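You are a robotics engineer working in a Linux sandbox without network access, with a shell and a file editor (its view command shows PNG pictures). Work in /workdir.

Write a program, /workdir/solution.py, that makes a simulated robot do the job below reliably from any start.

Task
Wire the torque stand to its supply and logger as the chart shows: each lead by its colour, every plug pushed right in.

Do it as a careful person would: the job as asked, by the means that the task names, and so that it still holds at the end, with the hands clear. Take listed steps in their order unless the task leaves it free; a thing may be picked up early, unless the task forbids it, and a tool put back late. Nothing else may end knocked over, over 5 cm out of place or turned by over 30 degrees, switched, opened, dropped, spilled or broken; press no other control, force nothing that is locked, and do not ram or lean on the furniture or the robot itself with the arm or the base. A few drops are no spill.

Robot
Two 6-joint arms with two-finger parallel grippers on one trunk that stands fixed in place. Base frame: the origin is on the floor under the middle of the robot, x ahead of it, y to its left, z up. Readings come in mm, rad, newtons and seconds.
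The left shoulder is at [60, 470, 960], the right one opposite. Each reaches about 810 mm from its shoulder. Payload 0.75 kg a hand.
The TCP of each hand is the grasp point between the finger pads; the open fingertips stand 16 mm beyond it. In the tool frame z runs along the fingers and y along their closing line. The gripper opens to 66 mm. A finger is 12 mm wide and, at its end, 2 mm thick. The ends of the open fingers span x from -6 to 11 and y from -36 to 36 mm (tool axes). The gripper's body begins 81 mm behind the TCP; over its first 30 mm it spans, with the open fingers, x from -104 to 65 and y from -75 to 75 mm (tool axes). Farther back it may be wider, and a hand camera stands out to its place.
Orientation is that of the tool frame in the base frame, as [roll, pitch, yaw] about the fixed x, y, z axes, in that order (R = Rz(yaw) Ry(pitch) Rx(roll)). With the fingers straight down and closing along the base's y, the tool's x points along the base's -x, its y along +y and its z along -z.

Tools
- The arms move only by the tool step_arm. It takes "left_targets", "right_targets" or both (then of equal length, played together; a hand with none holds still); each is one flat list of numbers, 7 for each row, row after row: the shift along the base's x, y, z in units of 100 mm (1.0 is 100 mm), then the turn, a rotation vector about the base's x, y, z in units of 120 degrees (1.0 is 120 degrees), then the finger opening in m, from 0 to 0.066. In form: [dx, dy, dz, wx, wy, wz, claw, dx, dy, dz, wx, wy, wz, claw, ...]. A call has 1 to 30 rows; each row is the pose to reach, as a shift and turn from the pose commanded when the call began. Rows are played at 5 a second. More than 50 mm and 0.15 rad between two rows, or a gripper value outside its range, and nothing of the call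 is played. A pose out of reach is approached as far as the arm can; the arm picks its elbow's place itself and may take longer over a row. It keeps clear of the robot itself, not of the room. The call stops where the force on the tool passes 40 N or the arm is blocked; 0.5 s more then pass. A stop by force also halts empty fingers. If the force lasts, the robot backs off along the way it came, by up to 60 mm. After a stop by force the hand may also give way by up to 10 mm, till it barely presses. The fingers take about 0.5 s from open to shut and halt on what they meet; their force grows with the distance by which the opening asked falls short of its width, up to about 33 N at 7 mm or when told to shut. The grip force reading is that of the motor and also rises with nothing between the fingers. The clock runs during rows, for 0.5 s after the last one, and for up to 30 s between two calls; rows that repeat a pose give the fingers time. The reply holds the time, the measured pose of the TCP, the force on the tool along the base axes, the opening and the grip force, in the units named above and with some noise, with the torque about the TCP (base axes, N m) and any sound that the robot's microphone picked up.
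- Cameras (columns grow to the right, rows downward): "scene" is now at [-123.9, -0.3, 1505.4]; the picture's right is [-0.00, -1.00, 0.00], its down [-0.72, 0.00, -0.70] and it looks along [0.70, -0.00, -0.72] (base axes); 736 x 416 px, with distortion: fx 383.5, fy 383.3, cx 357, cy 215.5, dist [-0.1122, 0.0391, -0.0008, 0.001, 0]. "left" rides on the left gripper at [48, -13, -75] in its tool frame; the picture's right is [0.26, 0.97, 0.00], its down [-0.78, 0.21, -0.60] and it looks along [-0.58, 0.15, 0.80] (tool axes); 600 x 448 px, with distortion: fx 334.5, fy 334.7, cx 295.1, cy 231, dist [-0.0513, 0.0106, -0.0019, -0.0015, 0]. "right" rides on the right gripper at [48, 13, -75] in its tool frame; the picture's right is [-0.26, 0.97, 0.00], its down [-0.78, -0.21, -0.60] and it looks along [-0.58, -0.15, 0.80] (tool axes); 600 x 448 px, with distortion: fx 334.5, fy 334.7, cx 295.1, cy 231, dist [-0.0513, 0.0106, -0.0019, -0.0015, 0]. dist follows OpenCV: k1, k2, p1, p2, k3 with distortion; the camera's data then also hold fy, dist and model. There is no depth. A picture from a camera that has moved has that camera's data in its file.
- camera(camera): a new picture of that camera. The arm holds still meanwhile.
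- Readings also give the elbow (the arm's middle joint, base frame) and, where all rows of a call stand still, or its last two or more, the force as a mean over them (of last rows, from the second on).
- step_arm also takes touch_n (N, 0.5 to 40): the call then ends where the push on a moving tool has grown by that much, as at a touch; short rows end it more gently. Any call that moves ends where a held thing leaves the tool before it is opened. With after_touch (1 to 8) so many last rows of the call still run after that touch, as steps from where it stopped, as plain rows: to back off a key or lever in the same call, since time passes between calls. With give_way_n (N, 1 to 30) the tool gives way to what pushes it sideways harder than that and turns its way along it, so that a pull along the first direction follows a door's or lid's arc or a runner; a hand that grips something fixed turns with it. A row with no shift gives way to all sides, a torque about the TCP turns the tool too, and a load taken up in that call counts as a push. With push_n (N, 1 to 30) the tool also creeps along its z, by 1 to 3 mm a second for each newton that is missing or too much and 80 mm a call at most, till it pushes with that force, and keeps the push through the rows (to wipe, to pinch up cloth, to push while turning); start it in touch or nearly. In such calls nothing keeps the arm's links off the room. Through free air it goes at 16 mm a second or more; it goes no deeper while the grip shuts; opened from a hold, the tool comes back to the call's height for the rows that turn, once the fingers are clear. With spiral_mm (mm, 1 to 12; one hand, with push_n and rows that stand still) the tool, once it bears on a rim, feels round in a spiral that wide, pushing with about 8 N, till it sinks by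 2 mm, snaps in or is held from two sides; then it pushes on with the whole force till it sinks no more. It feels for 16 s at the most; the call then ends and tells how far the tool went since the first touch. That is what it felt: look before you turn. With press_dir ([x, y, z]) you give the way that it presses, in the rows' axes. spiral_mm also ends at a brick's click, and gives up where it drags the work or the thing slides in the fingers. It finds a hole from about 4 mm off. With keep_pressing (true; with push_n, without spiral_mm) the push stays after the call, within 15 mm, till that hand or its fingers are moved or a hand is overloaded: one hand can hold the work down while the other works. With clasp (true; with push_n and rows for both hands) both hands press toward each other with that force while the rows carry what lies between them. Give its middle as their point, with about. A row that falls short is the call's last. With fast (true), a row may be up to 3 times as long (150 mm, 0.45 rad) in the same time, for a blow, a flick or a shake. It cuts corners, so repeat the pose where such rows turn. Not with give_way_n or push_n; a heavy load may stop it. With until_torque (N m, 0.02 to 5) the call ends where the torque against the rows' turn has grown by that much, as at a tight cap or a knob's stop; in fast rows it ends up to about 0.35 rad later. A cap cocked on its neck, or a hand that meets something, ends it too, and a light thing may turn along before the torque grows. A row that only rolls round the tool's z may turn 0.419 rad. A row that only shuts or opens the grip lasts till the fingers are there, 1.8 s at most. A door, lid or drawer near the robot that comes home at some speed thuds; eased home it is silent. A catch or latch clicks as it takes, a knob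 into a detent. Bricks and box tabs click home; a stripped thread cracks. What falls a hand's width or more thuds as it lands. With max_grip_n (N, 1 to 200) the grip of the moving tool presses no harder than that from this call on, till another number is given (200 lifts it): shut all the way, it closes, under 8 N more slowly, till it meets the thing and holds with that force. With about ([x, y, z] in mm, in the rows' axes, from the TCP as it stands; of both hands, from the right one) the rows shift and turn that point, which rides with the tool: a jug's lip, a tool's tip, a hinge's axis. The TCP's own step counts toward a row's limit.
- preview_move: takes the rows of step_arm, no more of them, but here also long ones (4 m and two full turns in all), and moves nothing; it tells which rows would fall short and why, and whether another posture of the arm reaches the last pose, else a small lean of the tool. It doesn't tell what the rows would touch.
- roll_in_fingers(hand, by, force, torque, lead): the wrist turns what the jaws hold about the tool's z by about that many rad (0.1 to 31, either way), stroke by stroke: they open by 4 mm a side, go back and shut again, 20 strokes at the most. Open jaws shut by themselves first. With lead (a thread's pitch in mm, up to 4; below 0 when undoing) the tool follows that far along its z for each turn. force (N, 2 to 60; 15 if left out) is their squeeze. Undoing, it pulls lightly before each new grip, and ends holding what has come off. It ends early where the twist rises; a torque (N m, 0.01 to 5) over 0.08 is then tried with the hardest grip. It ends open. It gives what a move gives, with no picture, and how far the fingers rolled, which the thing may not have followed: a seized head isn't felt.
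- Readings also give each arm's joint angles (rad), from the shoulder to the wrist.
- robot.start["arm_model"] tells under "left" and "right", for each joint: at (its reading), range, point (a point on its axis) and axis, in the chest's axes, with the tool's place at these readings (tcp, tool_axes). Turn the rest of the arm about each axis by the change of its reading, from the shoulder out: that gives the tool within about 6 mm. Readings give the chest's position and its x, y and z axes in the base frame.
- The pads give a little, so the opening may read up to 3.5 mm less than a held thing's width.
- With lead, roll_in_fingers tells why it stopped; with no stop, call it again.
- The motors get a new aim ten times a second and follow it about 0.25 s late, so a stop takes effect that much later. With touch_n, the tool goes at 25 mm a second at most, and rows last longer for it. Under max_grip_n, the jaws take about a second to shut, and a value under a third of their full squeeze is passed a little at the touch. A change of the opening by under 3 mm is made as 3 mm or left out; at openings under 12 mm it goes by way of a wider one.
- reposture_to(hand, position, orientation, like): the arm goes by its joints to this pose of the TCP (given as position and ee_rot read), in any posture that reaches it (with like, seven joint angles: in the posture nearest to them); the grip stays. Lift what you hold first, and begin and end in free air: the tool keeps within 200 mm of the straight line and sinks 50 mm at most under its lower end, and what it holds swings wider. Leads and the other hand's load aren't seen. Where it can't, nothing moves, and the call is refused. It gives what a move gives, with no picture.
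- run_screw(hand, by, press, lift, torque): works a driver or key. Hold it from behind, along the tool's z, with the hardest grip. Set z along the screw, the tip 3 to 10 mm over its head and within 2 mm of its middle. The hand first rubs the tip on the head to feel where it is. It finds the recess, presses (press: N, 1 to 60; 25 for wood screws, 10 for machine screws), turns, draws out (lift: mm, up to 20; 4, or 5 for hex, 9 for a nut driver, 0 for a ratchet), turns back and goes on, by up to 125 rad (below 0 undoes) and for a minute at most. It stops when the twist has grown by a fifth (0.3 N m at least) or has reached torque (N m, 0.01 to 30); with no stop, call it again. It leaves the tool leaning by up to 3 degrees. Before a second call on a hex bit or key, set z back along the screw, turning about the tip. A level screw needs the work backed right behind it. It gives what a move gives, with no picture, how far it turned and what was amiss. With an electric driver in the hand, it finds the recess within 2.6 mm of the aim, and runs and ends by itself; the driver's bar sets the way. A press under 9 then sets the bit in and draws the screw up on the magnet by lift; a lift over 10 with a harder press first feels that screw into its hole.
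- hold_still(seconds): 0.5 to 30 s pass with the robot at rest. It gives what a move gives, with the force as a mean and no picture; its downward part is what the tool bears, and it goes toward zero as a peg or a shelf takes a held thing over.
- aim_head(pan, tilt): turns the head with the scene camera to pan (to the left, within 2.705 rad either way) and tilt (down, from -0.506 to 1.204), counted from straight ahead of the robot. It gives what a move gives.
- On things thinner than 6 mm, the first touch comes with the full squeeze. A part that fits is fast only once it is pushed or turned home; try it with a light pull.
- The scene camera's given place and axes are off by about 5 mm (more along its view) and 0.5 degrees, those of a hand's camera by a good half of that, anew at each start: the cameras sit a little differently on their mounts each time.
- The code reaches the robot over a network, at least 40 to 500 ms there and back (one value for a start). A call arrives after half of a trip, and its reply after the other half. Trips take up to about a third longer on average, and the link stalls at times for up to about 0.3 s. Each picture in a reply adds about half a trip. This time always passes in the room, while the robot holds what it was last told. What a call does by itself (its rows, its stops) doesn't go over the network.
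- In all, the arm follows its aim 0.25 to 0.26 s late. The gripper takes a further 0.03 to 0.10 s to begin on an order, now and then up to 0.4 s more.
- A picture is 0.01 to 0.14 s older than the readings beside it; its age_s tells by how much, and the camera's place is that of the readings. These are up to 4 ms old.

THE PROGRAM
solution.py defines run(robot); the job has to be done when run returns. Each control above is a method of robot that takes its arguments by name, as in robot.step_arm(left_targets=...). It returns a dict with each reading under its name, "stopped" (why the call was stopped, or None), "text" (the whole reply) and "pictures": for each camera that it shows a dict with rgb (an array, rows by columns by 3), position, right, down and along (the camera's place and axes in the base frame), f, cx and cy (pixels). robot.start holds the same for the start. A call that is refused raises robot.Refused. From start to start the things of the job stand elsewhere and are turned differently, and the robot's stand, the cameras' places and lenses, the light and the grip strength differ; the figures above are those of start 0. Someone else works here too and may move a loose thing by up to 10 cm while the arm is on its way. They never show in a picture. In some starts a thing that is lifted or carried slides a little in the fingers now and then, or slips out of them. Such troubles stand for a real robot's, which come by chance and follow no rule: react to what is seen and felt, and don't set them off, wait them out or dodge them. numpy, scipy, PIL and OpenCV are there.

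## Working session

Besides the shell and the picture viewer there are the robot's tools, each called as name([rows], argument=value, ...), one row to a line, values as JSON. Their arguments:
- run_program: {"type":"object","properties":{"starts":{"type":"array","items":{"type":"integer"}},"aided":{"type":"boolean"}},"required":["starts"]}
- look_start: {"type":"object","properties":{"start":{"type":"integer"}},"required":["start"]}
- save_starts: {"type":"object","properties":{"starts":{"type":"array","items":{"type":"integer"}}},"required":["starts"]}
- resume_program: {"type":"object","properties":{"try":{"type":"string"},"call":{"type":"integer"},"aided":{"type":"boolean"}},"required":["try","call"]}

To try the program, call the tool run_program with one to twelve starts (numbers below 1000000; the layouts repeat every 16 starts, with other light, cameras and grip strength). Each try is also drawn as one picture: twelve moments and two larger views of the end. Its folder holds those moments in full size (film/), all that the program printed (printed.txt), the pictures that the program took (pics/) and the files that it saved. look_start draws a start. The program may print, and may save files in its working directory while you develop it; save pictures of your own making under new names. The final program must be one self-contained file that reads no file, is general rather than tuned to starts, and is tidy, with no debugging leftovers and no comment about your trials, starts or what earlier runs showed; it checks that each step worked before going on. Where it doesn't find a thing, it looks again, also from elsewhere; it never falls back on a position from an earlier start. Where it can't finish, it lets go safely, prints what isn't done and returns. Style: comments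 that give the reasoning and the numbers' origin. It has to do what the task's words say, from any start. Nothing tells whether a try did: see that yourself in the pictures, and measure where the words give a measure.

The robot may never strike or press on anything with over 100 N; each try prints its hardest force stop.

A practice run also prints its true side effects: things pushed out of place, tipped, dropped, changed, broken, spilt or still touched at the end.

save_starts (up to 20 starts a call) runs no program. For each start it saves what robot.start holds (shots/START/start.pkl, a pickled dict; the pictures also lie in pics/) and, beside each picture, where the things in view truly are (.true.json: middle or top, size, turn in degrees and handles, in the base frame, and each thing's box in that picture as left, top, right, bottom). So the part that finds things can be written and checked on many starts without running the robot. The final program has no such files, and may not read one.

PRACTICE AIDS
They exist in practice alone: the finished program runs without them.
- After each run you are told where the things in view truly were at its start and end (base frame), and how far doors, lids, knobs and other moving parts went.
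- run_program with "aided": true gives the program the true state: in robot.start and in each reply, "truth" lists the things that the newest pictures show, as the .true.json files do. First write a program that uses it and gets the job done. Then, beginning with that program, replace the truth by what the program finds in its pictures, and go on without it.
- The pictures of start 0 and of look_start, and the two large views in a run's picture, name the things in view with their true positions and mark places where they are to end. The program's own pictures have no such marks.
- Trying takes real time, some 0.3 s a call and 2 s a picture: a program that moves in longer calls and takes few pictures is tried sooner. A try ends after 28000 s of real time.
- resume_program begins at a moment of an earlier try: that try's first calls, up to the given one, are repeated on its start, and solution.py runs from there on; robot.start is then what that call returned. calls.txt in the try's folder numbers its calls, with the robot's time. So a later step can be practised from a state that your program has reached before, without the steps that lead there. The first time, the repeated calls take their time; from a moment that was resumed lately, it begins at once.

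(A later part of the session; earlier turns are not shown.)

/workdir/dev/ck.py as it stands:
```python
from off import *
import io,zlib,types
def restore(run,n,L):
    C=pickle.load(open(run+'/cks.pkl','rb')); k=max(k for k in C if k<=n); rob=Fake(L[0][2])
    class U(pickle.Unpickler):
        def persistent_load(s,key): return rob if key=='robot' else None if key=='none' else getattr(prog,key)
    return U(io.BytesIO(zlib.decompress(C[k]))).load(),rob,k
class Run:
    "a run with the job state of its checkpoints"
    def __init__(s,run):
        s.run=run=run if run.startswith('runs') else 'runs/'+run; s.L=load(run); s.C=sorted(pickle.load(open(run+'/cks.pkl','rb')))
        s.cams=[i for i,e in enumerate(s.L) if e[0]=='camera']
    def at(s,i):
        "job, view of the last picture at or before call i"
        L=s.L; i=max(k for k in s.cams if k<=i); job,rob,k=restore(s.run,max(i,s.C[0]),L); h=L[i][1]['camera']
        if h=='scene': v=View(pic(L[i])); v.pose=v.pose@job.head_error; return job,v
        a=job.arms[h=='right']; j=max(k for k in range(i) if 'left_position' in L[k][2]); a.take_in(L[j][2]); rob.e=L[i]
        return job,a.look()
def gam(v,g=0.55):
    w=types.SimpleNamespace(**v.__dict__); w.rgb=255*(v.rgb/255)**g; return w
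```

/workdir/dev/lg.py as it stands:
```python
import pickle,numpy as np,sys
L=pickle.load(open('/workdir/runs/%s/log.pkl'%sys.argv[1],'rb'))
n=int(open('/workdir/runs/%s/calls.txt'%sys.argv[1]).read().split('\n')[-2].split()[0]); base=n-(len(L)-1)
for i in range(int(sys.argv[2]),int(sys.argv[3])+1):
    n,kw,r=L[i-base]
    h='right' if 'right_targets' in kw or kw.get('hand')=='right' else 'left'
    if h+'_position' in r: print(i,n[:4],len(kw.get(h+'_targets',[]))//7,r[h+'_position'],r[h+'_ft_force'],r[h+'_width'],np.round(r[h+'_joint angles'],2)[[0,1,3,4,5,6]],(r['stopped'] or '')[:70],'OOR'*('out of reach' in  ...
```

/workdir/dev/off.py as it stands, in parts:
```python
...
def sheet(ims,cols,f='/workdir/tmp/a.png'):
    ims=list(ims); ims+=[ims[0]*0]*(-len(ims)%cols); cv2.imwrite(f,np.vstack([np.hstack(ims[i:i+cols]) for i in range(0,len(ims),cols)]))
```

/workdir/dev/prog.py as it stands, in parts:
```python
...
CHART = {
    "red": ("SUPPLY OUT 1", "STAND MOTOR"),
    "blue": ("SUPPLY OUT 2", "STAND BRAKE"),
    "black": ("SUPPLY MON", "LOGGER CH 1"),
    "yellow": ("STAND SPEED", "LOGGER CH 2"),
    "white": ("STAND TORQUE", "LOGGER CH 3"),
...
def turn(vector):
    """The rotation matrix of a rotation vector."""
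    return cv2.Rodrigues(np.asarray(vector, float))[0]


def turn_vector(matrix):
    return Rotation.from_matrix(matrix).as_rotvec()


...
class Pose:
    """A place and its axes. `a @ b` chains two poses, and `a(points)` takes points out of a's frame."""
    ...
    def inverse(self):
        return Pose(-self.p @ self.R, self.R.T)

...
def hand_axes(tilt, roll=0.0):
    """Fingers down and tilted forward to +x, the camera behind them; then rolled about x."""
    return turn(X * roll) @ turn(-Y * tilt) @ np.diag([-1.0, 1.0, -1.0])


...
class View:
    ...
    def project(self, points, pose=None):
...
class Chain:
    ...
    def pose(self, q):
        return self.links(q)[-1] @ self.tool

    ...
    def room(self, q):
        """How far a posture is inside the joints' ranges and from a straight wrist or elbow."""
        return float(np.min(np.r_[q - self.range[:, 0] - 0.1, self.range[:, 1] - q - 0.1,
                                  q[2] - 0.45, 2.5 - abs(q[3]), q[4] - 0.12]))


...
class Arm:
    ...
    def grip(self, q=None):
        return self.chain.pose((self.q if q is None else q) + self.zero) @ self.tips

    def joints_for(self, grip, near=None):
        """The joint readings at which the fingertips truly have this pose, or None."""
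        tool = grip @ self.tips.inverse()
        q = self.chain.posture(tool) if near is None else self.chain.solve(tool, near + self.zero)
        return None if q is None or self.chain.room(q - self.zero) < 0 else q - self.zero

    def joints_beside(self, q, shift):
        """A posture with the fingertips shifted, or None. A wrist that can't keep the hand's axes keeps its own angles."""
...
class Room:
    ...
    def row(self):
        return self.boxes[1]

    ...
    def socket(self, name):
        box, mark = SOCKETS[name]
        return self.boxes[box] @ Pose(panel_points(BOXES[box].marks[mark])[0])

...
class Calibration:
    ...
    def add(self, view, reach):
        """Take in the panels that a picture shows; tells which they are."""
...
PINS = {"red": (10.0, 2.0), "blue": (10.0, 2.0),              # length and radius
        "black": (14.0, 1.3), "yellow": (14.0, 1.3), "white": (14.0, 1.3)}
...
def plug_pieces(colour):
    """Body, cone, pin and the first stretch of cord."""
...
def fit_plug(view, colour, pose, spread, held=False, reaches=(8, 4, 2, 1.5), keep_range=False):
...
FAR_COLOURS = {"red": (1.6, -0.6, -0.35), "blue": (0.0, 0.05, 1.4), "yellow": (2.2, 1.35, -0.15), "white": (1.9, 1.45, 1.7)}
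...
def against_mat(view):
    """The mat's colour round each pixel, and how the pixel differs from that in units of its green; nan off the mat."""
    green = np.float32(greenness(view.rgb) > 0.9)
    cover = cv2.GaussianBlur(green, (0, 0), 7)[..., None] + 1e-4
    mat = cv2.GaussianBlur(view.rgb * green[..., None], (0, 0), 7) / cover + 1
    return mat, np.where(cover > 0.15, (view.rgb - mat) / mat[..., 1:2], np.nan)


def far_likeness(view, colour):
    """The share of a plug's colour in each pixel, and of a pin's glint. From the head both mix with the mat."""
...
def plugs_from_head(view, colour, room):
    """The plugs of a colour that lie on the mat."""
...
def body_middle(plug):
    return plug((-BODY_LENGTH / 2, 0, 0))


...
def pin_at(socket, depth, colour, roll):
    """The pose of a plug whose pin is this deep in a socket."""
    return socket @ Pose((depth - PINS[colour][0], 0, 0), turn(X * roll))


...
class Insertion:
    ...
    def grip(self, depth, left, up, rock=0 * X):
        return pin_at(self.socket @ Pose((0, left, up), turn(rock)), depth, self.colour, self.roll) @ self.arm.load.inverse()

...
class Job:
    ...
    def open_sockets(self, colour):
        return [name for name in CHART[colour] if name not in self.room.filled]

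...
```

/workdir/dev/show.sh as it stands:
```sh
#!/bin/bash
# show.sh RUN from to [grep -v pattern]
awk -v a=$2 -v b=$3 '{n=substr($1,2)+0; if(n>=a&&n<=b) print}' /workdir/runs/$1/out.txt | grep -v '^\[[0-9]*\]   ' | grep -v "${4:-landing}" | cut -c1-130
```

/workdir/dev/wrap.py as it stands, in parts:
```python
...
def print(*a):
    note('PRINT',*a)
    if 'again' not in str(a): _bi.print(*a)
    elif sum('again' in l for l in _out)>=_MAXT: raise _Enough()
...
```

```bash
cd /workdir; cat > /tmp/t.py <<'E'
from ck import *
R=Run('032_start79')
for i in (109,124,164,207):
    job,v=R.at(i)
    for s in plugs_from_head(v,'blue',job.room):
        print(i,job.room.row.inverse()(body_middle(s.pose)).round(),round(np.degrees(s.pose.yaw)),round(s.score,2))
    print([ (job.room.row.inverse()(body_middle(p.seen)).round(),p.doubt) for p in job.known if p.colour=='blue'])
E
PYTHONPATH=$PYTHONPATH:dev python3 /tmp/t.py; PYTHONPATH=$PYTHONPATH:dev python3 dev/v.py 032_start79 8 2 100,250,110,80 164 207
```

```text
109 [-85. 346.   6.] -90 0.74
109 [-159.  344.    6.] -96 0.47
[(array([-41., 138.,   6.]), 0.0), (array([-79., 144.,   6.]), 0.0)]
124 [-85. 348.   6.] -90 0.76
124 [-157.  348.    6.] -96 0.48
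[(array([-41., 138.,   6.]), 0.0), (array([-79., 144.,   6.]), 0.0), (array([-85., 346.,   6.]), 0.0), (array([-159.,  344.,    6.]), 0.0)]
164 [-85. 348.   6.] -90 0.73
164 [-159.  344.    6.] -96 0.52
[(array([-41., 138.,   6.]), 0.0), (array([-79., 144.,   6.]), 0.0), (array([-85., 346.,   6.]), 0.0), (array([-159.,  344.,    6.]), 0.0)]
207 [-85. 348.   6.] -90 0.75
207 [-159.  344.    6.] -96 0.5
[(array([-41., 138.,   6.]), 0.0), (array([-79., 144.,   6.]), 0.0), (array([-85., 346.,   6.]), 0.0), (array([-159.,  344.,    6.]), 0.0)]
```

View /workdir/tmp/a.png

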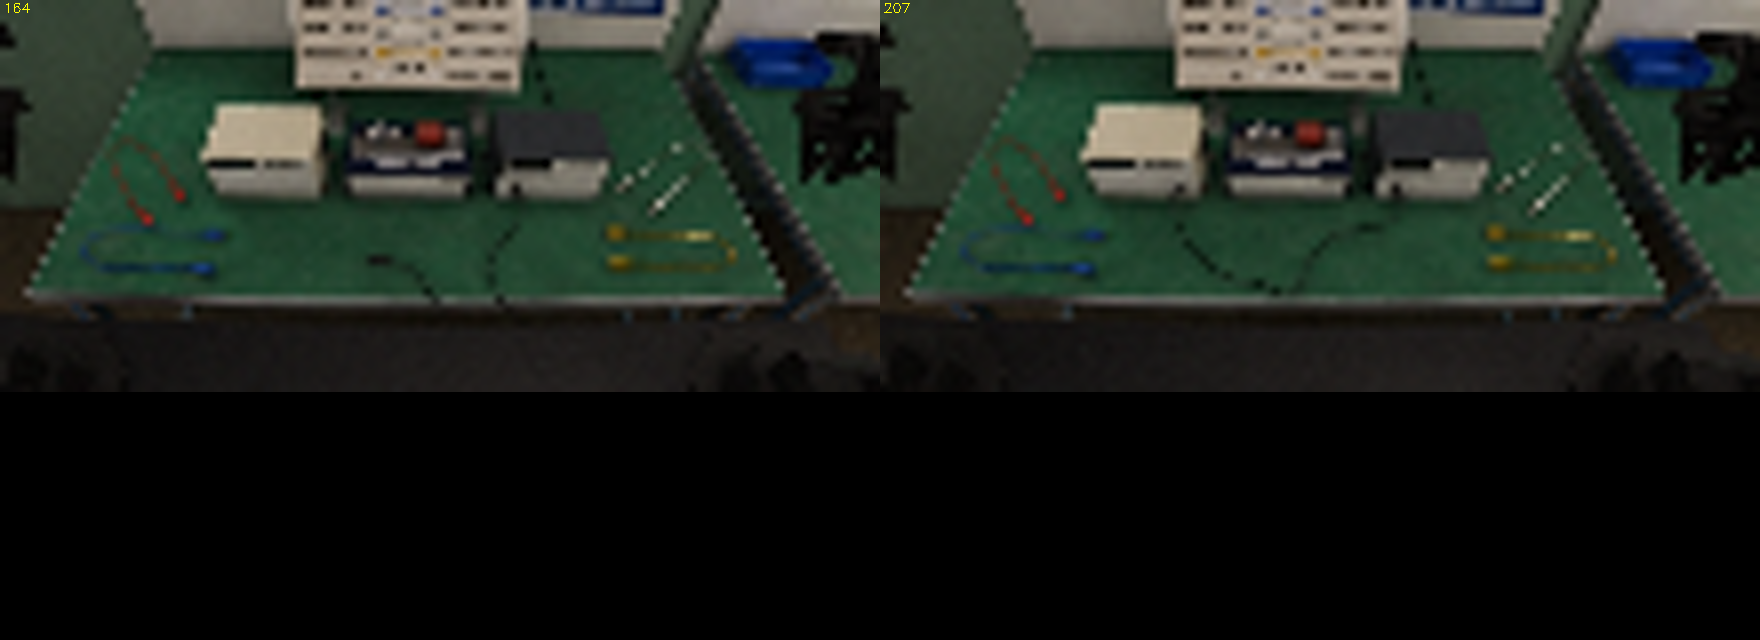

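```bash
cd /workdir; cat dev/v.py | head -20; cat > /tmp/t.py <<'E'
from ck import *
import glob
for run in sorted(glob.glob('runs/03[012]_*')):
    R=Run(run); out={c:[] for c in CHART}
    for i in R.cams:
        if R.L[i][1]['camera']=='scene' and i>=R.C[0]:
            job,v=R.at(i)
            for c in CHART:
                n=len(job.open_sockets(c))
                if n:
                    s=[x.score for x in plugs_from_head(v,c,job.room)]+[0,0,0]
                    out[c].append((s[n-1],s[n]))
    print(run[5:],' '.join('%s true %.2f/%.2f false %.2f |'%(c[:3],min(a for a,b in o),np.median([a for a,b in o]),max(b for a,b in o)) for c,o in out.items() if o),flush=True)
E
PYTHONPATH=$PYTHONPATH:dev python3 /tmp/t.py
```

```text
import sys,pickle,glob,cv2,numpy as np
# v.py run zoom cols x,y,w,h call call ... : the last picture at or before each call
run='/workdir/runs/'+sys.argv[1]; z=float(sys.argv[2]); cols=int(sys.argv[3]); x,y,w,h=map(int,sys.argv[4].split(','))
def index(run):
    L=pickle.load(open(run+'/log.pkl','rb')); n=int(open(run+'/calls.txt').read().split('\n')[-2].split()[0]); base=n-(len(L)-1)
    files=[f for f in sorted(glob.glob(run+'/pics/*.png'),key=lambda f:int(f.split('/')[-1].split('_')[0])) if not f.split('/')[-1].startswith('000_')]
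    cams=[i+base for i,e in enumerate(L) if i and e[2].get('pictures')]; return dict(zip(cams,files[-len(cams):]))
I=index(run); ims=[]
for a in sys.argv[5:]:
    if a.startswith('0') and '_' in a: I=index('/workdir/runs/'+a); continue
    ks=[k for k in I if int(a.split('-')[0])<=k<=int(a.split('-')[1])] if '-' in a else [max(k for k in I if k<=int(a))]
    for k in ks:
        im=cv2.imread(I[k]); im=im if 'scene' in I[k] else im[::-1,::-1]
        im=cv2.resize(im[y:y+h,x:x+w] if 'scene' not in I[k] else cv2.resize(im[120:340,130:620],(w,w*220//490)),None,fx=z,fy=z,interpolation=cv2.INTER_CUBIC if z>1 else cv2.INTER_AREA)
        o=np.zeros((round(h*z),round(w*z),3),np.uint8); im=im[:o.shape[0],:o.shape[1]]; o[:im.shape[0],:im.shape[1]]=im
        cv2.putText(o,str(k),(3,12),0,.45,(0,255,255),1); ims.append(o)
ims+=[ims[0]*0]*(-len(ims)%cols); cv2.imwrite('/workdir/tmp/a.png',np.vstack([np.hstack(ims[i:i+cols]) for i in range(0,len(ims),cols)]))
030_start48 red true 1.05/1.07 false 0.65 | blu true 0.91/0.91 false 0.53 | bla true 1.20/1.37 false 0.73 | yel true 0.91/0.91 false 0.64 | whi true 1.04/1.04 false 0.81 |
030_start52 red true 0.54/0.69 false 0.51 | blu true 0.69/0.72 false 0.55 | bla true 0.86/1.13 false 0.75 | yel true 0.89/0.94 false 0.54 | whi true 0.90/1.04 false 0.91 |
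030_start54 red true 0.79/0.92 false 0.53 | blu true 0.58/0.64 false 0.39 | bla true 0.82/0.93 false 0.87 | yel true 0.97/0.98 false 0.51 | whi true 0.94/1.11 false 0.79 |
030_start56 red true 0.75/0.92 false 0.53 | blu true 0.64/0.65 false 0.38 | bla true 1.22/1.28 false 0.86 | yel true 0.98/1.04 false 0.54 | whi true 1.03/1.12 false 0.64 |Traceback (most recent call last):
  File "/tmp/t.py", line 6, in <module>
    if R.L[i][1]['camera']=='scene' and i>=R.C[0]:
                                           ~~~^^^
IndexError: list index out of range
```

```bash
cd /workdir; cat > dev/sc.py <<'E'
from ck import *
import glob,sys
# scores of the true and the best false sightings from the head
for run in sorted(glob.glob('runs/03[12]_*'))[int(sys.argv[1])::2]:
    R=Run(run); out={c:[] for c in CHART}
    for i in R.cams:
        if R.L[i][1]['camera']=='scene' and i>=R.C[0]:
            job,v=R.at(i)
            for c in CHART:
                n=len(job.open_sockets(c))
                if n and not ('79' in run and c=='blue' and i>220):
                    s=[x.score for x in plugs_from_head(v,c,job.room)]+[0,0,0]
                    out[c].append((s[n-1],s[n]))
    print(run[5:],' '.join('%s %.2f/%.2f f %.2f m %.2f|'%(c[:3],min(a for a,b in o),np.median([a for a,b in o]),max(b for a,b in o),min(a-b for a,b in o)) for c,o in out.items() if o),flush=True)
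E
for k in 0 1; do PYTHONPATH=$PYTHONPATH:dev python3 dev/sc.py $k > /tmp/o$k & done; wait; cat /tmp/o0 /tmp/o1 | sort
```

```text
031_start49 red 0.54/0.91 f 0.62 m 0.06| blu 0.66/0.76 f 0.42 m 0.24| bla 1.03/1.28 f 0.60 m 0.43| yel 0.93/0.97 f 0.53 m 0.48| whi 0.96/1.09 f 0.80 m 0.28|
031_start51 red 0.77/0.97 f 0.57 m 0.21| blu 0.54/0.72 f 0.45 m 0.34| bla 1.06/1.18 f 0.61 m 0.56| yel 0.77/1.13 f 0.51 m 0.34| whi 0.83/0.88 f 0.72 m 0.17|
031_start52 red 0.56/0.86 f 0.58 m 0.13| blu 0.47/0.53 f 0.62 m 0.05| bla 0.83/1.15 f 0.79 m 0.32| yel 0.94/0.97 f 0.50 m 0.48| whi 1.02/1.10 f 0.84 m 0.24|
031_start55 red 0.59/0.85 f 0.47 m 0.14| blu 0.62/0.65 f 0.40 m 0.31| bla 0.92/1.11 f 0.61 m 0.52| yel 1.02/1.04 f 0.52 m 0.53| whi 1.13/1.19 f 0.70 m 0.43|
031_start57 red 0.52/1.01 f 0.55 m 0.04| blu 0.73/0.74 f 0.57 m 0.36| bla 0.81/0.82 f 0.78 m 0.03| yel 0.95/0.95 f 0.60 m 0.44| whi 1.06/1.11 f 0.81 m 0.54|
031_start58 red 0.86/0.87 f 0.46 m 0.43| blu 0.53/0.70 f 0.31 m 0.21| bla 0.82/0.84 f 0.59 m 0.24| yel 0.67/0.78 f 0.52 m 0.35| whi 0.88/0.89 f 0.79 m 0.28|
031_start60 red 0.94/0.95 f 0.52 m 0.51| blu 0.65/0.70 f 0.35 m 0.30| bla 0.95/1.19 f 0.68 m 0.40| yel 0.88/0.92 f 0.54 m 0.39| whi 1.01/1.04 f 0.63 m 0.44|
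032_start64 red 0.89/0.91 f 0.51 m 0.47| blu 0.73/0.75 f 0.41 m 0.35| bla 0.99/1.25 f 0.73 m 0.44| yel 0.90/0.90 f 0.59 m 0.38| whi 1.05/1.12 f 0.78 m 0.29|
032_start66 red 0.77/0.94 f 0.56 m 0.25| blu 0.60/0.65 f 0.40 m 0.28| bla 0.96/1.08 f 0.71 m 0.32| yel 1.00/1.02 f 0.55 m 0.48| whi 1.08/1.09 f 0.74 m 0.40|
032_start69 red 0.91/0.92 f 0.55 m 0.57| blu 0.87/0.96 f 0.42 m 0.46| bla 0.94/1.23 f 0.72 m 0.23| yel 0.79/0.90 f 0.53 m 0.34| whi 1.21/1.23 f 0.80 m 0.49|
032_start70 red 0.83/0.86 f 0.46 m 0.47| blu 0.69/0.69 f 0.37 m 0.35| bla 0.84/0.98 f 0.63 m 0.27| yel 0.94/0.94 f 0.48 m 0.51| whi 1.08/1.11 f 0.71 m 0.39|
032_start75 red 0.83/0.87 f 0.45 m 0.45| blu 0.61/0.63 f 0.41 m 0.30| bla 1.11/1.13 f 0.62 m 0.53| yel 0.93/0.95 f 0.51 m 0.48| whi 1.12/1.13 f 0.65 m 0.50|
032_start77 red 0.94/0.94 f 0.51 m 0.54| blu 0.58/0.73 f 0.31 m 0.28| bla 1.08/1.38 f 0.65 m 0.48| yel 1.00/1.00 f 0.52 m 0.51| whi 1.04/1.12 f 0.69 m 0.39|
032_start79 red 0.84/0.94 f 0.56 m 0.36| blu 0.47/0.52 f 0.00 m 0.47| bla 1.26/1.27 f 0.55 m 0.72| yel 0.80/0.93 f 0.54 m 0.45| whi 0.99/1.19 f 0.79 m 0.45|
```

```bash
cd /workdir; cat > /tmp/t.py <<'E'
from ck import *
ims=[]
for run,i,c in (('032_start79',207,'blue'),('031_start52',124,'blue'),('031_start51',124,'blue'),('031_start58',124,'blue'),('031_start57',124,'red'),('031_start49',124,'red'),('031_start52',124,'red'),('031_start55',124,'red')):
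    R=Run(run); job,v=R.at(i) if R.L[max(k for k in R.cams if k<=i)][1]['camera']=='scene' else R.at(max(k for k in R.cams if k<=i and R.L[k][1]['camera']=='scene'))
    ch,_=far_likeness(v,c); mat,change=against_mat(v)
    for s in plugs_from_head(v,c,job.room)[:2]:
        x,y=np.int32(v.project(body_middle(s.pose)).round())
        a=v.rgb[y-10:y+11,x-14:x+15,::-1]*1.4; b=np.repeat(np.nan_to_num(ch[y-10:y+11,x-14:x+15,None])*230,3,2)
        im=cv2.resize(np.clip(np.vstack([a,b]),0,255).astype(np.uint8),None,fx=7,fy=7,interpolation=cv2.INTER_NEAREST)
        cv2.putText(im,'%.2f'%s.score,(3,14),0,.5,(0,255,255),1); ims.append(im); print(run,c,change[y,x].round(2),mat[y,x].round(),round(s.score,2),ch[y-2:y+3,x-2:x+3].max().round(2))
sheet(ims,8)
E
PYTHONPATH=$PYTHONPATH:dev python3 /tmp/t.py
```

```text
032_start79 blue [-0.15 -0.17  1.12] [32. 70. 48.] 0.75 0.81
032_start79 blue [-0.17 -0.15  1.02] [33. 66. 47.] 0.5 0.84
031_start52 blue [0.1  0.01 1.32] [40. 87. 64.] 0.68 0.94
031_start52 blue [-0.   -0.15  0.93] [39. 86. 63.] 0.51 0.92
031_start51 blue [-0.16 -0.18  1.08] [38. 85. 63.] 0.68 0.78
031_start51 blue [-0.2  -0.17  1.13] [40. 83. 63.] 0.65 0.8
031_start58 blue [ 0.04 -0.01  1.38] [28. 62. 46.] 0.79 1.01
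031_start58 blue [-0.06 -0.16  1.18] [29. 64. 47.] 0.68 0.84
031_start57 red [ 1.88 -0.56 -0.3 ] [40. 72. 47.] 1.04 1.1
031_start57 red [ 1.87 -0.55 -0.27] [40. 79. 52.] 1.01 1.1
031_start49 red [ 1.73 -0.65 -0.37] [40. 85. 59.] 1.01 1.09
031_start49 red [ 1.65 -0.67 -0.37] [35. 66. 46.] 0.92 1.05
031_start52 red [ 1.78 -0.65 -0.42] [35. 69. 49.] 1.0 1.1
031_start52 red [ 1.41 -0.67 -0.43] [38. 80. 57.] 0.86 0.93
031_start55 red [ 1.48 -0.69 -0.44] [42. 92. 71.] 0.92 0.98
031_start55 red [ 1.41 -0.7  -0.46] [ 45. 103.  78.] 0.86 0.93
```

View /workdir/tmp/a.png

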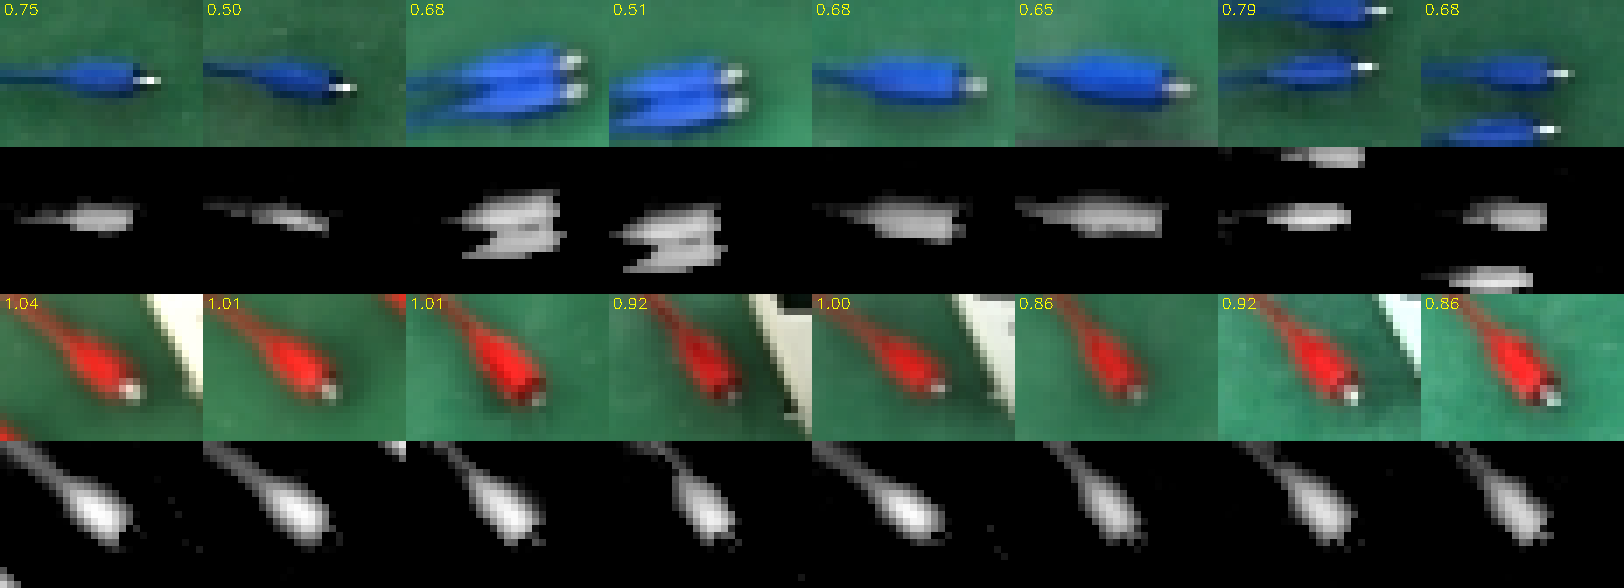

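```bash
cd /workdir; cat > /tmp/t.py <<'E'
from ck import *
import glob,sys,prog
V=[]
for run in sorted(glob.glob('runs/03[12]_*')+glob.glob('runs/02[89]_*')):
    try: R=Run(run); R.C[0]
    except Exception as e: continue
    for i in R.cams:
        if R.L[i][1]['camera']=='scene' and i>=R.C[0] and not ('79' in run and i>220):
            try: job,v=R.at(i)
            except Exception as e: break
            n=len(job.open_sockets('blue'))
            if n: V.append((run,i,job.room,v,n))
print(len(V))
for col in [(0,.05,1.4),(-.1,-.15,1.1),(-.17,-.25,1.0),(-.2,-.3,.9),(-.25,-.4,.9)]:
    prog.FAR_COLOURS['blue']=col; o=[]
    for run,i,room,v,n in V:
        s=[x.score for x in plugs_from_head(v,'blue',room)]+[0,0,0]; o.append((s[n-1],s[n]))
    o=np.array(o); print(col,'true',np.percentile(o[:,0],[0,3,10,25,50]).round(2),'false',np.percentile(o[:,1],[50,90,97,100]).round(2),'margin',np.percentile(o[:,0]-o[:,1],[3,10,25]).round(2),flush=True)
E
PYTHONPATH=$PYTHONPATH:dev python3 /tmp/t.py
```

```text
160
(0, 0.05, 1.4) true [0.47 0.5  0.54 0.63 0.74] false [0.   0.41 0.48 0.62] margin [0.09 0.28 0.58]
(-0.1, -0.15, 1.1) true [0.56 0.66 0.8  0.9  0.97] false [0.33 0.53 0.58 0.76] margin [0.23 0.38 0.48]
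(-0.17, -0.25, 1.0) true [0.56 0.68 0.73 0.92 1.02] false [0.41 0.55 0.62 0.75] margin [0.23 0.28 0.47]
(-0.2, -0.3, 0.9) true [0.47 0.52 0.73 0.88 1.06] false [0.46 0.57 0.63 0.73] margin [0.11 0.24 0.45]
(-0.25, -0.4, 0.9) true [0.37 0.43 0.52 0.67 0.92] false [0.44 0.53 0.57 0.64] margin [0.02 0.05 0.19]
```

```bash
cd /workdir; cat src/45_clear.py; sed -n '/^class Chain/,/^class View/p' src/20_geom.py; ls runs/032_start79/ runs/032_start79/film | head -40
```

```text
# ---------------------------------------------------------------- keeping clear

# The robot keeps its hands off its base plate and shoulders by its readings, so these are drawn 10 mm larger.
PLATE_FRONT, PLATE_TOP = 183.0, 846.0


def hand_points(opening):
    """Points on the hand's outside, in the grip frame, for a finger opening in mm.

    The figures are those of the robot's description, and for the fingers those of side views from the other hand.
    """
    half = opening / 2
    slabs = [(0, -5, 5, half + 2), (-18, -12, 10, half + 10), (-36, -18, 13, half + 18),           # fingers
             (-70, -29, 22, half + 27),
             (-87, -27, 22, 75), (-127, -27, 22, 75), (-92, -40, 22, 30),                          # rail
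             (-82, 28, 52, 36), (-112, 35, 68, 36),                                                # camera
             (-112, -108, -60, 26), (-170, -108, 30, 35)]                                          # bracket
    # No more than 10 mm apart, or a box's corner could come between them.
    return np.array([(x, y, z) for z, x0, x1, wide in slabs
                     for x in np.linspace(x0, x1, (x1 - x0) // 10 + 2) for y in np.linspace(-wide, wide, int(wide / 5) + 2)])


def block_distance(points, low, high):
    """How far each point is outside a block; below 0 inside it."""
    out = np.maximum(np.subtract(low, points), np.subtract(points, high))
    return np.linalg.norm(np.maximum(out, 0), axis=1) + np.minimum(out.max(1), 0)


class Room:
    """Where the boxes stand and which sockets are filled: all that the hands have to keep clear of."""

    def __init__(self, boxes):
        self.boxes = boxes
        self.filled = {}            # socket: colour

    @property
    def row(self):
        return self.boxes[1]

    @property
    def bench(self):
        return self.row.p[2]

    def socket(self, name):
        box, mark = SOCKETS[name]
        return self.boxes[box] @ Pose(panel_points(BOXES[box].marks[mark])[0])

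    def clearance(self, points, but=None):
        """The least distance of some points from the robot's stand, the boxes, the chart and the plugs that are in."""
        mirrored = np.c_[points[:, 0], np.abs(points[:, 1]), points[:, 2]]
        blocks = [(mirrored, (-500, -1, 0), (PLATE_FRONT, 900, PLATE_TOP)), (mirrored, (-500, 370, 0), (165, 570, 1000))]
        for box, pose in zip(BOXES, self.boxes):
            local = pose.inverse()(points)
            blocks += [(local, (0, -box.half_width, -50), (BOX_DEPTH, box.half_width, box.height)),
                       (local, (15, -box.half_width - 14, -50), (120, box.half_width + 14, 5))]       # its screw tabs
            if box.name == "STAND":
                blocks += [(local, (35, -115, -50), (150, 115, 150)), (local, (150, -330, -50), (400, 330, 500))]
        blocks += [(self.socket(name).inverse()(points), (-48, -7, -14), (0, 7, 7)) for name in self.filled if name != but]
        return min(block_distance(*block).min() for block in blocks)


def way_is_clear(arm, postures, room, margin, floor):
    """Whether the hand and its plug keep `margin` from everything and `floor` over the bench between the postures."""
    points = hand_points(max(arm.width, arm.claw * 1000))
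    if arm.load is not None:
        points = np.vstack([points, arm.load([(14, 0, 0), (-40, 0, 0)])])
    for a, b in zip(postures, postures[1:]):
        for part in np.linspace(0, 1, int(np.abs(b - a).max() / 0.06) + 3)[1:-1]:
            hand = arm.grip(a + part * (b - a))(points)
            if room.clearance(hand) < margin or hand[:, 2].min() < room.bench + floor:
                return False
    return True


def travel(arm, goal, room, margin=10.0, floor=60.0):
    """Go to a posture by the joints: directly if that is clear, else by places farther back and higher.

    The usual floor keeps the fingers over the cords that hang from the sockets.
    """

    def withdrawn(q, back, up):
        return arm.joints_beside(q, up * Z - back * room.row.R[:, 0]) if back or up else q

    for back, up in ((0, 0), (0, 30), (25, 30), (0, 70), (45, 60), (0, 120), (30, 120), (70, 110), (0, 180), (30, 180)):
        between = [withdrawn(q, back, up) for q in (arm.q, goal)]
        if all(q is not None for q in between) and way_is_clear(arm, between, room, margin, floor):
            return arm.move(between + [goal] if back or up else [goal])
    raise Trouble(f"no clear way for the {arm.hand} arm")


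def park(arm, room):
    travel(arm, arm.parking, room)
    arm.settle_command()
class Chain:
    """The six joints of one arm, from the model that the robot gives."""

    USED = [0, 1, 3, 4, 5, 6]       # the model's third joint is a dummy

    def __init__(self, start, hand):
        model = start["arm_model"][hand]
        chest = Pose(start["chest position"], nearest_rotation(start["chest axes"]))
        self.at = np.array(model["at"])[self.USED]
        self.range = np.array(model["range"])[self.USED]
        self.points = chest(np.array(model["point"])[self.USED])
        axes = np.array(model["axis"])[self.USED] @ chest.R.T
        self.axes = axes / np.linalg.norm(axes, axis=1, keepdims=True)
        self.tool = chest @ Pose(model["tcp"], nearest_rotation(model["tool_axes"]))

    def links(self, q):
        """How each link has moved from the model's posture."""
        moved, out = Pose(), []
        for axis, point, angle in zip(self.axes, self.points, q - self.at):
            R = turn(axis * angle)
            moved = moved @ Pose(point - R @ point, R)
            out.append(moved)
        return out

    def pose(self, q):
        return self.links(q)[-1] @ self.tool

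    def jacobian(self, q):
        """The tool's pose and how it shifts and turns with each joint."""
        links = self.links(q)
        tool = links[-1] @ self.tool
        axes = np.array([link.R @ axis for link, axis in zip(links, self.axes)])
        points = np.array([link(point) for link, point in zip(links, self.points)])
        return tool, np.vstack([np.cross(axes, tool.p - points).T, axes.T])

    def solve(self, goal, q):
        """The joints nearest to q that give the pose, or None."""
        weight = np.array([1, 1, 1, 200, 200, 200.0])       # a turn counts as at the hand's length
        for _ in range(40):
            tool, J = self.jacobian(q)
            error = weight * np.r_[goal.p - tool.p, turn_vector(goal.R @ tool.R.T)]
            if norm(error) < 0.02:
                return q
            J = weight[:, None] * J
            step = np.linalg.solve(J.T @ J + 0.05 * np.eye(6), J.T @ error)
            q = q + step * min(1.0, 0.4 / np.abs(step).max())
        return None

    def posture(self, goal):
        """The joints for a pose with the elbow up and the wrist bent downward, or None.

        All work is done in this one family of postures, so no move has to cross the straight wrist.
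        """
        wrist = goal.p - goal.R[:, 2] * norm(self.tool.p - self.points[4])
        reach = wrist - self.points[1]
        if norm(reach) > norm(self.points[2] - self.points[1]) + norm(self.points[4] - self.points[2]) - 8:
            return None
        q = np.array([0, 0.4, 1.8, 0, 0.8, 0])
        ahead = self.links(q)[3](self.points[4]) - self.points[1]
        q[0] = self.axes[0, 2] * wrap(np.arctan2(reach[1], reach[0]) - np.arctan2(ahead[1], ahead[0]))
        q[5] = q[0]
        q = self.solve(goal, q)
        if q is None:
            return None
        if q[4] < 0:
            q = q * [1, 1, 1, 1, -1, 1] + [0, 0, 0, np.pi, 0, np.pi]
        return self.solve(goal, wrap(q))

    def lever(self, q):
        """How far the forearm's middle is out in front of the shoulder's axis."""
        links = self.links(q)
        middle = (links[2](self.points[2]) + links[4](self.points[4])) / 2
        return np.cross(middle - links[1](self.points[1]), links[1].R @ self.axes[1])[2]

    def room(self, q):
        """How far a posture is inside the joints' ranges and from a straight wrist or elbow."""
        return float(np.min(np.r_[q - self.range[:, 0] - 0.1, self.range[:, 1] - q - 0.1,
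                                  q[2] - 0.45, 2.5 - abs(q[3]), q[4] - 0.12]))

runs/032_start79/:
calls.txt
cks.pkl
film
film.png
log.pkl
out.txt
pics
printed.txt
solution.py

runs/032_start79/film:
00_0s.png
01_93s.png
02_251s.png
03_450s.png
04_721s.png
05_907s.png
06_1180s.png
07_1446s.png
08_1625s.png
09_1750s.png
10_1916s.png
11_2026s.png
```

View /workdir/runs/032_start79/film/11_2026s.png

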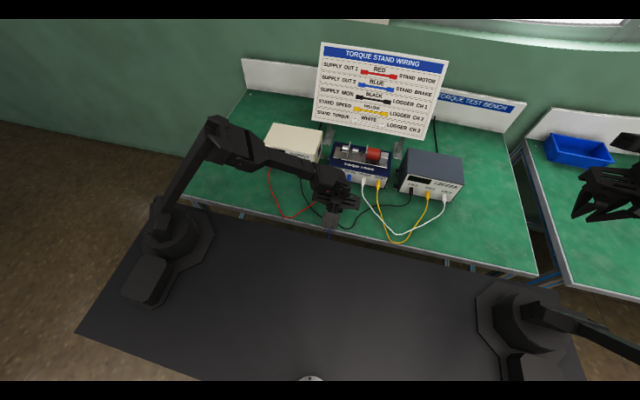

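```bash
cd /workdir; cat > /tmp/t.py <<'E'
from ck import *
import glob
seen=set()
for run in sorted(glob.glob('runs/03[12]_*')):
    R=Run(run); job,v=R.at(124); room=job.room; k=round(room.row.p[0]/50)
    if k in seen: continue
    seen.add(k); print(run,room.row.p)
    arm=job.arms[0]
    for y in (-150,0,150,260,400):
        q=arm.joints_for(room.row@Pose((-110,y,100),hand_axes(0.38)))
        o=[]
        for h in range(150,651,50):
            if q is None: break
            q=arm.joints_beside(q,50*Z)
            if q is not None: o.append('%d:%.2f'%(h,np.arccos(-arm.grip(q).R[2,2])))
        print(y,*o)
E
PYTHONPATH=$PYTHONPATH:dev python3 /tmp/t.py
```

```text
runs/031_start49 [474.08  -4.63 738.8 ]
-150
0 150:0.38 200:0.38 250:0.38 300:0.38 350:0.44 400:0.53
150 150:0.38 200:0.38 250:0.38 300:0.38 350:0.38 400:0.38 450:0.38 500:0.49
260 150:0.38 200:0.38 250:0.38 300:0.38 350:0.38 400:0.38 450:0.38 500:0.38 550:0.52 600:0.69
400 150:0.38 200:0.38 250:0.38 300:0.38 350:0.38 400:0.38 450:0.38 500:0.38 550:0.38 600:0.57
runs/031_start51 [477.23 -52.61 739.08]
-150
0 150:0.38 200:0.38 250:0.42 300:0.48 350:0.56
150 150:0.38 200:0.38 250:0.38 300:0.38 350:0.38 400:0.38 450:0.47 500:0.59
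260 150:0.38 200:0.38 250:0.38 300:0.38 350:0.38 400:0.38 450:0.38 500:0.38
400 150:0.38 200:0.38 250:0.38 300:0.38 350:0.38 400:0.38 450:0.38 500:0.38 550:0.53 600:0.68 650:0.86
runs/032_start64 [525.09  50.42 739.1 ]
-150
0 150:0.38 200:0.38 250:0.38 300:0.38 350:0.45 400:0.54 450:0.64 500:0.77
150 150:0.38 200:0.38 250:0.38 300:0.38 350:0.38 400:0.38 450:0.38 500:0.50 550:0.65
260 150:0.38 200:0.38 250:0.38 300:0.38 350:0.38 400:0.38 450:0.38 500:0.38 550:0.53 600:0.71
400 150:0.38 200:0.38 250:0.38 300:0.38 350:0.38 400:0.38 450:0.38 500:0.38 550:0.54 600:0.70 650:0.88
runs/032_start75 [421.18   3.21 739.72]
-150
0 150:0.38 200:0.38 250:0.38 300:0.38 350:0.38
150 150:0.38 200:0.38 250:0.38 300:0.38 350:0.38 400:0.38 450:0.38 500:0.48 550:0.60 600:0.76
260 150:0.38 200:0.38 250:0.38 300:0.38 350:0.38 400:0.38 450:0.38 500:0.38 550:0.51 600:0.66
400 150:0.38 200:0.38 250:0.38 300:0.38 350:0.38 400:0.38 450:0.38 500:0.38 550:0.38 600:0.56 650:0.76
```

```bash
cd /workdir; dev/show.sh 032_start77 250 312 "step"; grep -E "seat" runs/032_start77/out.txt | tail -10
```

```text
[251] == blue left SUPPLY OUT 2 [-49.  328.    6.5] 42.00
[253] hover [-9.26 -0.49  0.  ] 5.44 (0.38, 0.0, 0.0, False)
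[253] landing [0.   0.   0.   0.   0.   0.   0.   0.   0.   0.   0.05]
[255] near [ 0.18  0.18 -0.87] 0.97 z 5.86 offset 0
[258] down [ 0.34 -0.4   0.24] [-4.13  2.59  2.08]
[259] shut 11.90
[261] load [ 0.1  -0.32  0.13] [ 1.17 -0.27 -0.3 ] 0.84  11.90
[263] slid? 0.65 0.87
[263] load [ 1.19  0.38 -0.2 ] [ 0.33 -6.65  0.67] 0.87 SLID 11.90
[265] load [-0.04 -0.06 -0.03] [-0.18 -0.05 -0.11] 0.83  11.90
[265] marks [-0.21 -0.13] [-0.23 -0.02] [-0.14 -0.06]
[270] press 7 [ 1.18 -6.01 -0.06] [-10.56   1.07   1.06] 11.90
[270] RANGE 0.98
[277] press 7 [ 1.67 -0.    0.08] [-7.76  0.17 -0.04] 11.90
[278] press 7 [ 1.67 -0.    0.08] [-10.93   1.86   0.41] 11.90
[279] press 11 [ 2.48  0.5  -0.91] [-12.51   0.35  -1.01] 11.90
[280] press 14 [ 3.38  0.17 -1.  ] [-13.28   0.73  -2.16] 11.90
[281] press 17 [ 4.16  0.38 -1.03] [-19.89   2.    -1.73] 11.90
[282] press 20 [ 4.82  0.3  -1.09] [-22.94   2.03  -1.7 ] 11.90
[283] press 23 [ 5.26  0.33 -1.04] [-25.7    2.42  -2.11] 11.90
[284] press 26 [ 7.48  0.58 -0.88] [-22.14  -0.29  -3.37] 11.90
[285] STOPPED stopped in row 3 (left hand): the force on the tool passed its limit at 48 N (the readings are from after the stop);
[285] TEXT heard: snap
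[285] press 29 [ 5.91 -0.04 -2.91] [-41.06   6.73  -3.62] 11.90 [-0.    2.89  0.23]
[289] seat SUPPLY OUT 2 5.05 0.98
[292] behind 6.20
[293] press 11 [ 5.06  0.37 -0.27] [-17.31   1.21   3.94] 6.20
[294] press 14 [ 5.15  0.17 -0.48] [-19.12   2.48   4.14] 5.90
[295] press 17 [ 5.45  0.27 -0.99] [-21.78   1.37   3.83] 5.90
[296] press 20 [ 5.54  0.16 -1.17] [-24.65   1.72   3.48] 5.90
[297] press 23 [ 5.63  0.45 -1.27] [-27.48   2.73   3.64] 5.90
[298] press 26 [ 5.86  0.42 -1.1 ] [-30.8    1.18   3.23] 5.90
[299] press 29 [ 6.41  0.67 -2.46] [-34.64   3.03   1.62] 5.90 [ 0.35  3.77 -0.25]
[300] press 29 [ 7.62  2.09 -1.14] [-36.57  -0.12   6.65] 5.90 [0.22 0.24 5.05]
[301] STOPPED stopped in row 2 (left hand): the force on the tool passed its limit at 54 N (the readings are from after the stop);
[301] press 29 [6.42 1.   1.33] [-5.1  2.6  0.5] 5.90 [ 0.28 -0.89  4.02]
[305] seat SUPPLY OUT 2 3.48 0.95
[309] == yellow right STAND SPEED [-177.  -364.     6.5] 90.00
[311] hover [ 4.48 -2.16  0.  ] 4.38 (0.38, 0.0, 0.0, False)
[311] landing [0. 0. 0. 0. 0. 0. 0. 0. 0. 0. 0.]
[599] seat SUPPLY OUT 1 0.97 0.97
[601] seat SUPPLY OUT 2 3.38 1.00
[603] seat SUPPLY MON 1.42 0.87
[605] seat STAND MOTOR 0.73 0.98
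[609] seat STAND BRAKE 1.01 0.99
[611] seat STAND TORQUE 0.43 0.34
[613] seat STAND SPEED 0.50 0.97
[615] seat LOGGER CH 1 0.75 0.84
[617] seat LOGGER CH 2 0.27 0.98
[619] seat LOGGER CH 3 0.82 0.65
```

```bash
cd /workdir; cat > /tmp/t.py <<'E'
import glob,re,numpy as np,collections
D=collections.defaultdict(list)
for run in sorted(glob.glob('runs/03[012]_*')+glob.glob('runs/02[5-9]_*')):
    try: L=open(run+'/out.txt').read().split('\n')
    except: continue
    for l in L:
        w=l.split()
        if len(w)>3 and w[1]=='seat': D[' '.join(w[2:-2])].append((float(w[-2]),run[5:],w[0]))
for k,v in D.items():
    a=np.array([x[0] for x in v]); print(k,len(a),np.percentile(a,[0,10,50,90,97]).round(1),sorted(v)[-4:])
E
python3 /tmp/t.py
```

```text
LOGGER CH 1 70 [-0.2  0.2  0.7  5.9  7.6] [(7.29, '028_start11', '[233]'), (7.59, '028_start5', '[258]'), (7.61, '028_start5', '[277]'), (7.65, '028_start11', '[252]')]
SUPPLY MON 60 [-0.3  0.2  0.8  1.3  1.5] [(1.45, '026_start3', '[177]'), (1.46, '028_start11', '[683]'), (1.66, '032_start75', '[162]'), (4.36, '030_start56', '[202]')]
STAND BRAKE 59 [-0.2  0.2  0.7  1.1  1.4] [(1.38, '027_start10', '[247]'), (1.4, '027_start2', '[269]'), (1.47, '032_start79', '[243]'), (1.56, '032_start75', '[307]')]
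SUPPLY OUT 2 60 [-0.2  0.3  0.9  1.6  3.5] [(3.38, '032_start77', '[601]'), (3.48, '032_start77', '[305]'), (3.58, '027_start12', '[645]'), (5.05, '032_start77', '[289]')]
STAND SPEED 61 [-0.1  0.2  0.6  1.2  1.4] [(1.3, '032_start75', '[393]'), (1.37, '028_start5', '[458]'), (1.52, '028_start2', '[771]'), (4.5, '028_start11', '[423]')]
LOGGER CH 2 59 [-0.3  0.2  0.7  1.1  1.4] [(1.24, '032_start64', '[613]'), (1.29, '031_start51', '[412]'), (1.62, '031_start57', '[599]'), (2.3, '032_start66', '[400]')]
SUPPLY OUT 1 59 [-0.1  0.2  0.8  1.3  1.7] [(1.47, '027_start5', '[409]'), (1.65, '031_start55', '[611]'), (1.86, '027_start7', '[446]'), (2.21, '031_start60', '[529]')]
STAND MOTOR 57 [0.1 0.3 0.7 1.2 1.4] [(1.25, '030_start61', '[784]'), (1.39, '026_start1', '[490]'), (1.41, '032_start70', '[453]'), (1.6, '030_start56', '[607]')]
LOGGER CH 3 61 [-0.4  0.2  0.8  1.8  7.3] [(2.12, '026_start1', '[594]'), (7.24, '027_start2', '[636]'), (7.45, '027_start2', '[627]'), (7.55, '027_start2', '[643]')]
STAND TORQUE 60 [-0.3 -0.   0.4  1.9  4.5] [(3.09, '027_start15', '[523]'), (4.37, '027_start7', '[641]'), (4.81, '028_start2', '[680]'), (5.59, '027_start7', '[625]')]
```

```bash
cd /workdir; PYTHONPATH=$PYTHONPATH:dev python3 dev/lg.py 032_start77 283 288 2>&1 | cut -c1-260; cat > /tmp/t.py <<'E'
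from ck import *
R=Run('032_start77')
for i in (285,301): print(R.L[i][2]['text'][:700],'\n')
ims=[]
for run,i,name in (('032_start77',289,'SUPPLY OUT 2'),('032_start77',305,'SUPPLY OUT 2'),('032_start77',601,'SUPPLY OUT 2'),('032_start75',None,'SUPPLY OUT 2'),('027_start12',645,'SUPPLY OUT 2'),('027_start15',523,'STAND TORQUE'),('032_start66',400,'LOGGER CH 2'),('031_start60',529,'SUPPLY OUT 1'),('026_start1',594,'LOGGER CH 3'),('027_start7',446,'SUPPLY OUT 1')):
    R=Run(run)
    if i is None: i=[int(l.split()[0][1:-1]) for l in open(R.run+'/out.txt') if 'seat '+name in l][-1]
    print(run,[l.split()[0]+l.split()[-2] for l in open(R.run+'/out.txt') if 'seat '+name in l])
    job,v=R.at(i); colour=[c for c in CHART if name in CHART[c]][0]; room=job.room
    home=pin_at(room.socket(name),PINS[colour][0],colour,0.)
    fit = max((fit_plug(v, colour, home @ Pose(-gap * X, turn(X * roll)), [2, 0.5, 0.5, 0.2, 0.04, 0.04], reaches=(5, 3, 2, 1.5))
               for gap in (0, 3, 6, 9) for roll in (0.0, 0.4)), key=lambda fit: fit.share)
    d=home.inverse()@fit.pose; print('  ',d.p.round(2),np.degrees(turn_vector(d.R)).round(1),fit.share,'eye',home.inverse()(v.pose.p).round())
    x,y=np.int32(v.project(home((-14,0,0)))); z=3
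    im=cv2.resize(np.uint8(np.clip(gam(v,.7).rgb[y-65:y+65,x-50:x+50,::-1],0,255)),None,fx=z,fy=z,interpolation=cv2.INTER_CUBIC)
    for P,c in ((fit.pose,(0,255,255)),(home,(255,0,255))):
        for piece in plug_pieces(colour)[:2]:
            cv2.polylines(im,[np.int32(cv2.convexHull(np.float32((v.project(P(piece))-[x-50,y-65]+.5)*z)))],True,c,1)
    im=im[::-1,::-1].copy(); cv2.putText(im,f'{run} {i}',(3,14),0,.5,(0,0,255),1); ims.append(im)
sheet(ims,5)
E
PYTHONPATH=$PYTHONPATH:dev python3 /tmp/t.py
```

```text
283 step 3 [507.2, 211.5, 796.1] [-25.8, 1.7, -2.5] 11.9 [ 0.56  0.63  1.57 -0.13  0.7   0.68]  
284 step 3 [509.4, 211.8, 796.2] [-21.3, -1.2, -4.1] 11.9 [ 0.55  0.64  1.56 -0.13  0.69  0.68]  
285 step 3 [508.6, 210.5, 795.4] [-2.8, 0.3, 7.9] 11.9 [ 0.55  0.66  1.52 -0.08  0.76  0.65] stopped in row 3 (left hand): the force on the tool passed its limit a 
286 step 3 [508.5, 210.6, 795.1] [-2.8, -0.4, 7.4] 11.9 [ 0.55  0.65  1.52 -0.09  0.75  0.65]  
287 step 5 [509.7, 211.0, 795.2] [1.1, 0.1, 0.0] 26.8 [ 0.55  0.65  1.52 -0.09  0.75  0.65]  
288 step 4 [502.2, 211.3, 826.7] [6.2, -3.9, -2.2] 26.8 [ 0.56  0.58  1.55 -0.1   0.8   0.65]  
time: 577.4
left_position: [508.6, 210.5, 795.4]
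left_ee_rot: [-3.072, 0.204, -3.088]
left_ft_force: [-2.8, 0.3, 7.9]
left_mean force: [-41.06, 6.73, -3.62]
left_ft_torque: [0.09, 0.15, 0.07]
left_width: 11.9
left_grasp_force: 32.8
left_joint angles: [0.546, 0.656, 0.0, 1.52, -0.082, 0.759, 0.648]
left_elbow: [257.0, 350.0, 1161.1]
right_position: [250.3, -479.8, 1079.3]
right_ee_rot: [3.14, -0.002, -3.138]
right_ft_force: [-1.8, 0.3, -0.6]
right_mean force: [-0.73, 0.11, 0.17]
right_ft_torque: [0.02, 0.09, 0.02]
right_width: 26.8
right_grasp_force: 0.1
right_joint angles: [-0.054, -0.555, 0.0, 2.018, 0.002, 1.681, -0.058]
right_elbow: [-47.0, -464.1, 1246.0]
left joints allow a turn about t 

time: 599.0
left_position: [482.7, 209.6, 793.2]
left_ee_rot: [-3.101, 0.388, -3.018]
left_ft_force: [-5.1, 2.6, 0.5]
left_ft_torque: [-0.01, -0.05, -0.09]
left_width: 5.9
left_grasp_force: 33.2
left_joint angles: [0.648, 0.572, 0.0, 1.735, -0.45, 0.569, 1.112]
left_elbow: [230.0, 341.8, 1180.1]
right_position: [250.3, -479.8, 1079.3]
right_ee_rot: [3.14, -0.002, -3.138]
right_ft_force: [-1.1, 0.3, 0.4]
right_ft_torque: [0.0, 0.05, 0.0]
right_width: 26.8
right_grasp_force: 0.1
right_joint angles: [-0.054, -0.555, 0.0, 2.018, 0.002, 1.681, -0.058]
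right_elbow: [-47.0, -464.1, 1246.0]
left joints allow a turn about the tool's z of: [4.189, -1.92]
chest position: [0.1, -0.2, 960.1]
chest axes:  

032_start77 ['[289]5.05', '[305]3.48', '[601]3.38']
   [-5.05 -0.09 -0.55] [-2.2 -1.1  0.3] 0.9758064516129032 eye [-85.  -7. 104.]
032_start77 ['[289]5.05', '[305]3.48', '[601]3.38']
   [-3.48 -0.25 -0.44] [ 3.8 -1.1  2.4] 0.95 eye [-124.  -20.   89.]
032_start77 ['[289]5.05', '[305]3.48', '[601]3.38']
   [-3.38 -0.23 -0.55] [-0.9 -1.1  1.3] 1.0 eye [-100.   -9.   99.]
032_start75 ['[347]1.06', '[632]1.43']
   [-1.43 -0.13 -0.39] [ 0.8 -0.4  0. ] 0.9719626168224299 eye [-100.  -12.  103.]
027_start12 ['[365]3.06', '[645]3.58', '[655]1.05']
   [-3.58  0.03 -0.1 ] [4.9 1.3 1.5] 0.98989898989899 eye [-107.  -17.  103.]
027_start15 ['[523]3.09']
   [-3.09  0.07 -0.05] [27.2  0.  -0.2] 0.1411764705882353 eye [-125.   13.   85.]
032_start66 ['[400]2.30', '[642]0.99']
   [-2.3  -0.15  0.4 ] [36.7  1.5 -1. ] 0.9148936170212766 eye [-113.   15.   83.]
031_start60 ['[529]2.21', '[618]0.83']
   [-2.21 -0.31  0.19] [16.1  1.4  0.4] 0.9423076923076923 eye [-103.  -26.   88.]
026_start1 ['[530]0.92', '[594]2.12']
   [-2.12 -0.04  0.26] [-4.8  2.1 -1.1] 0.32 eye [-106.   33.   98.]
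027_start7 ['[446]1.86', '[631]1.31']
   [-1.86  0.25 -0.18] [10.8 -0.  -0.1] 0.9439252336448598 eye [-102.  -31.   89.]
```

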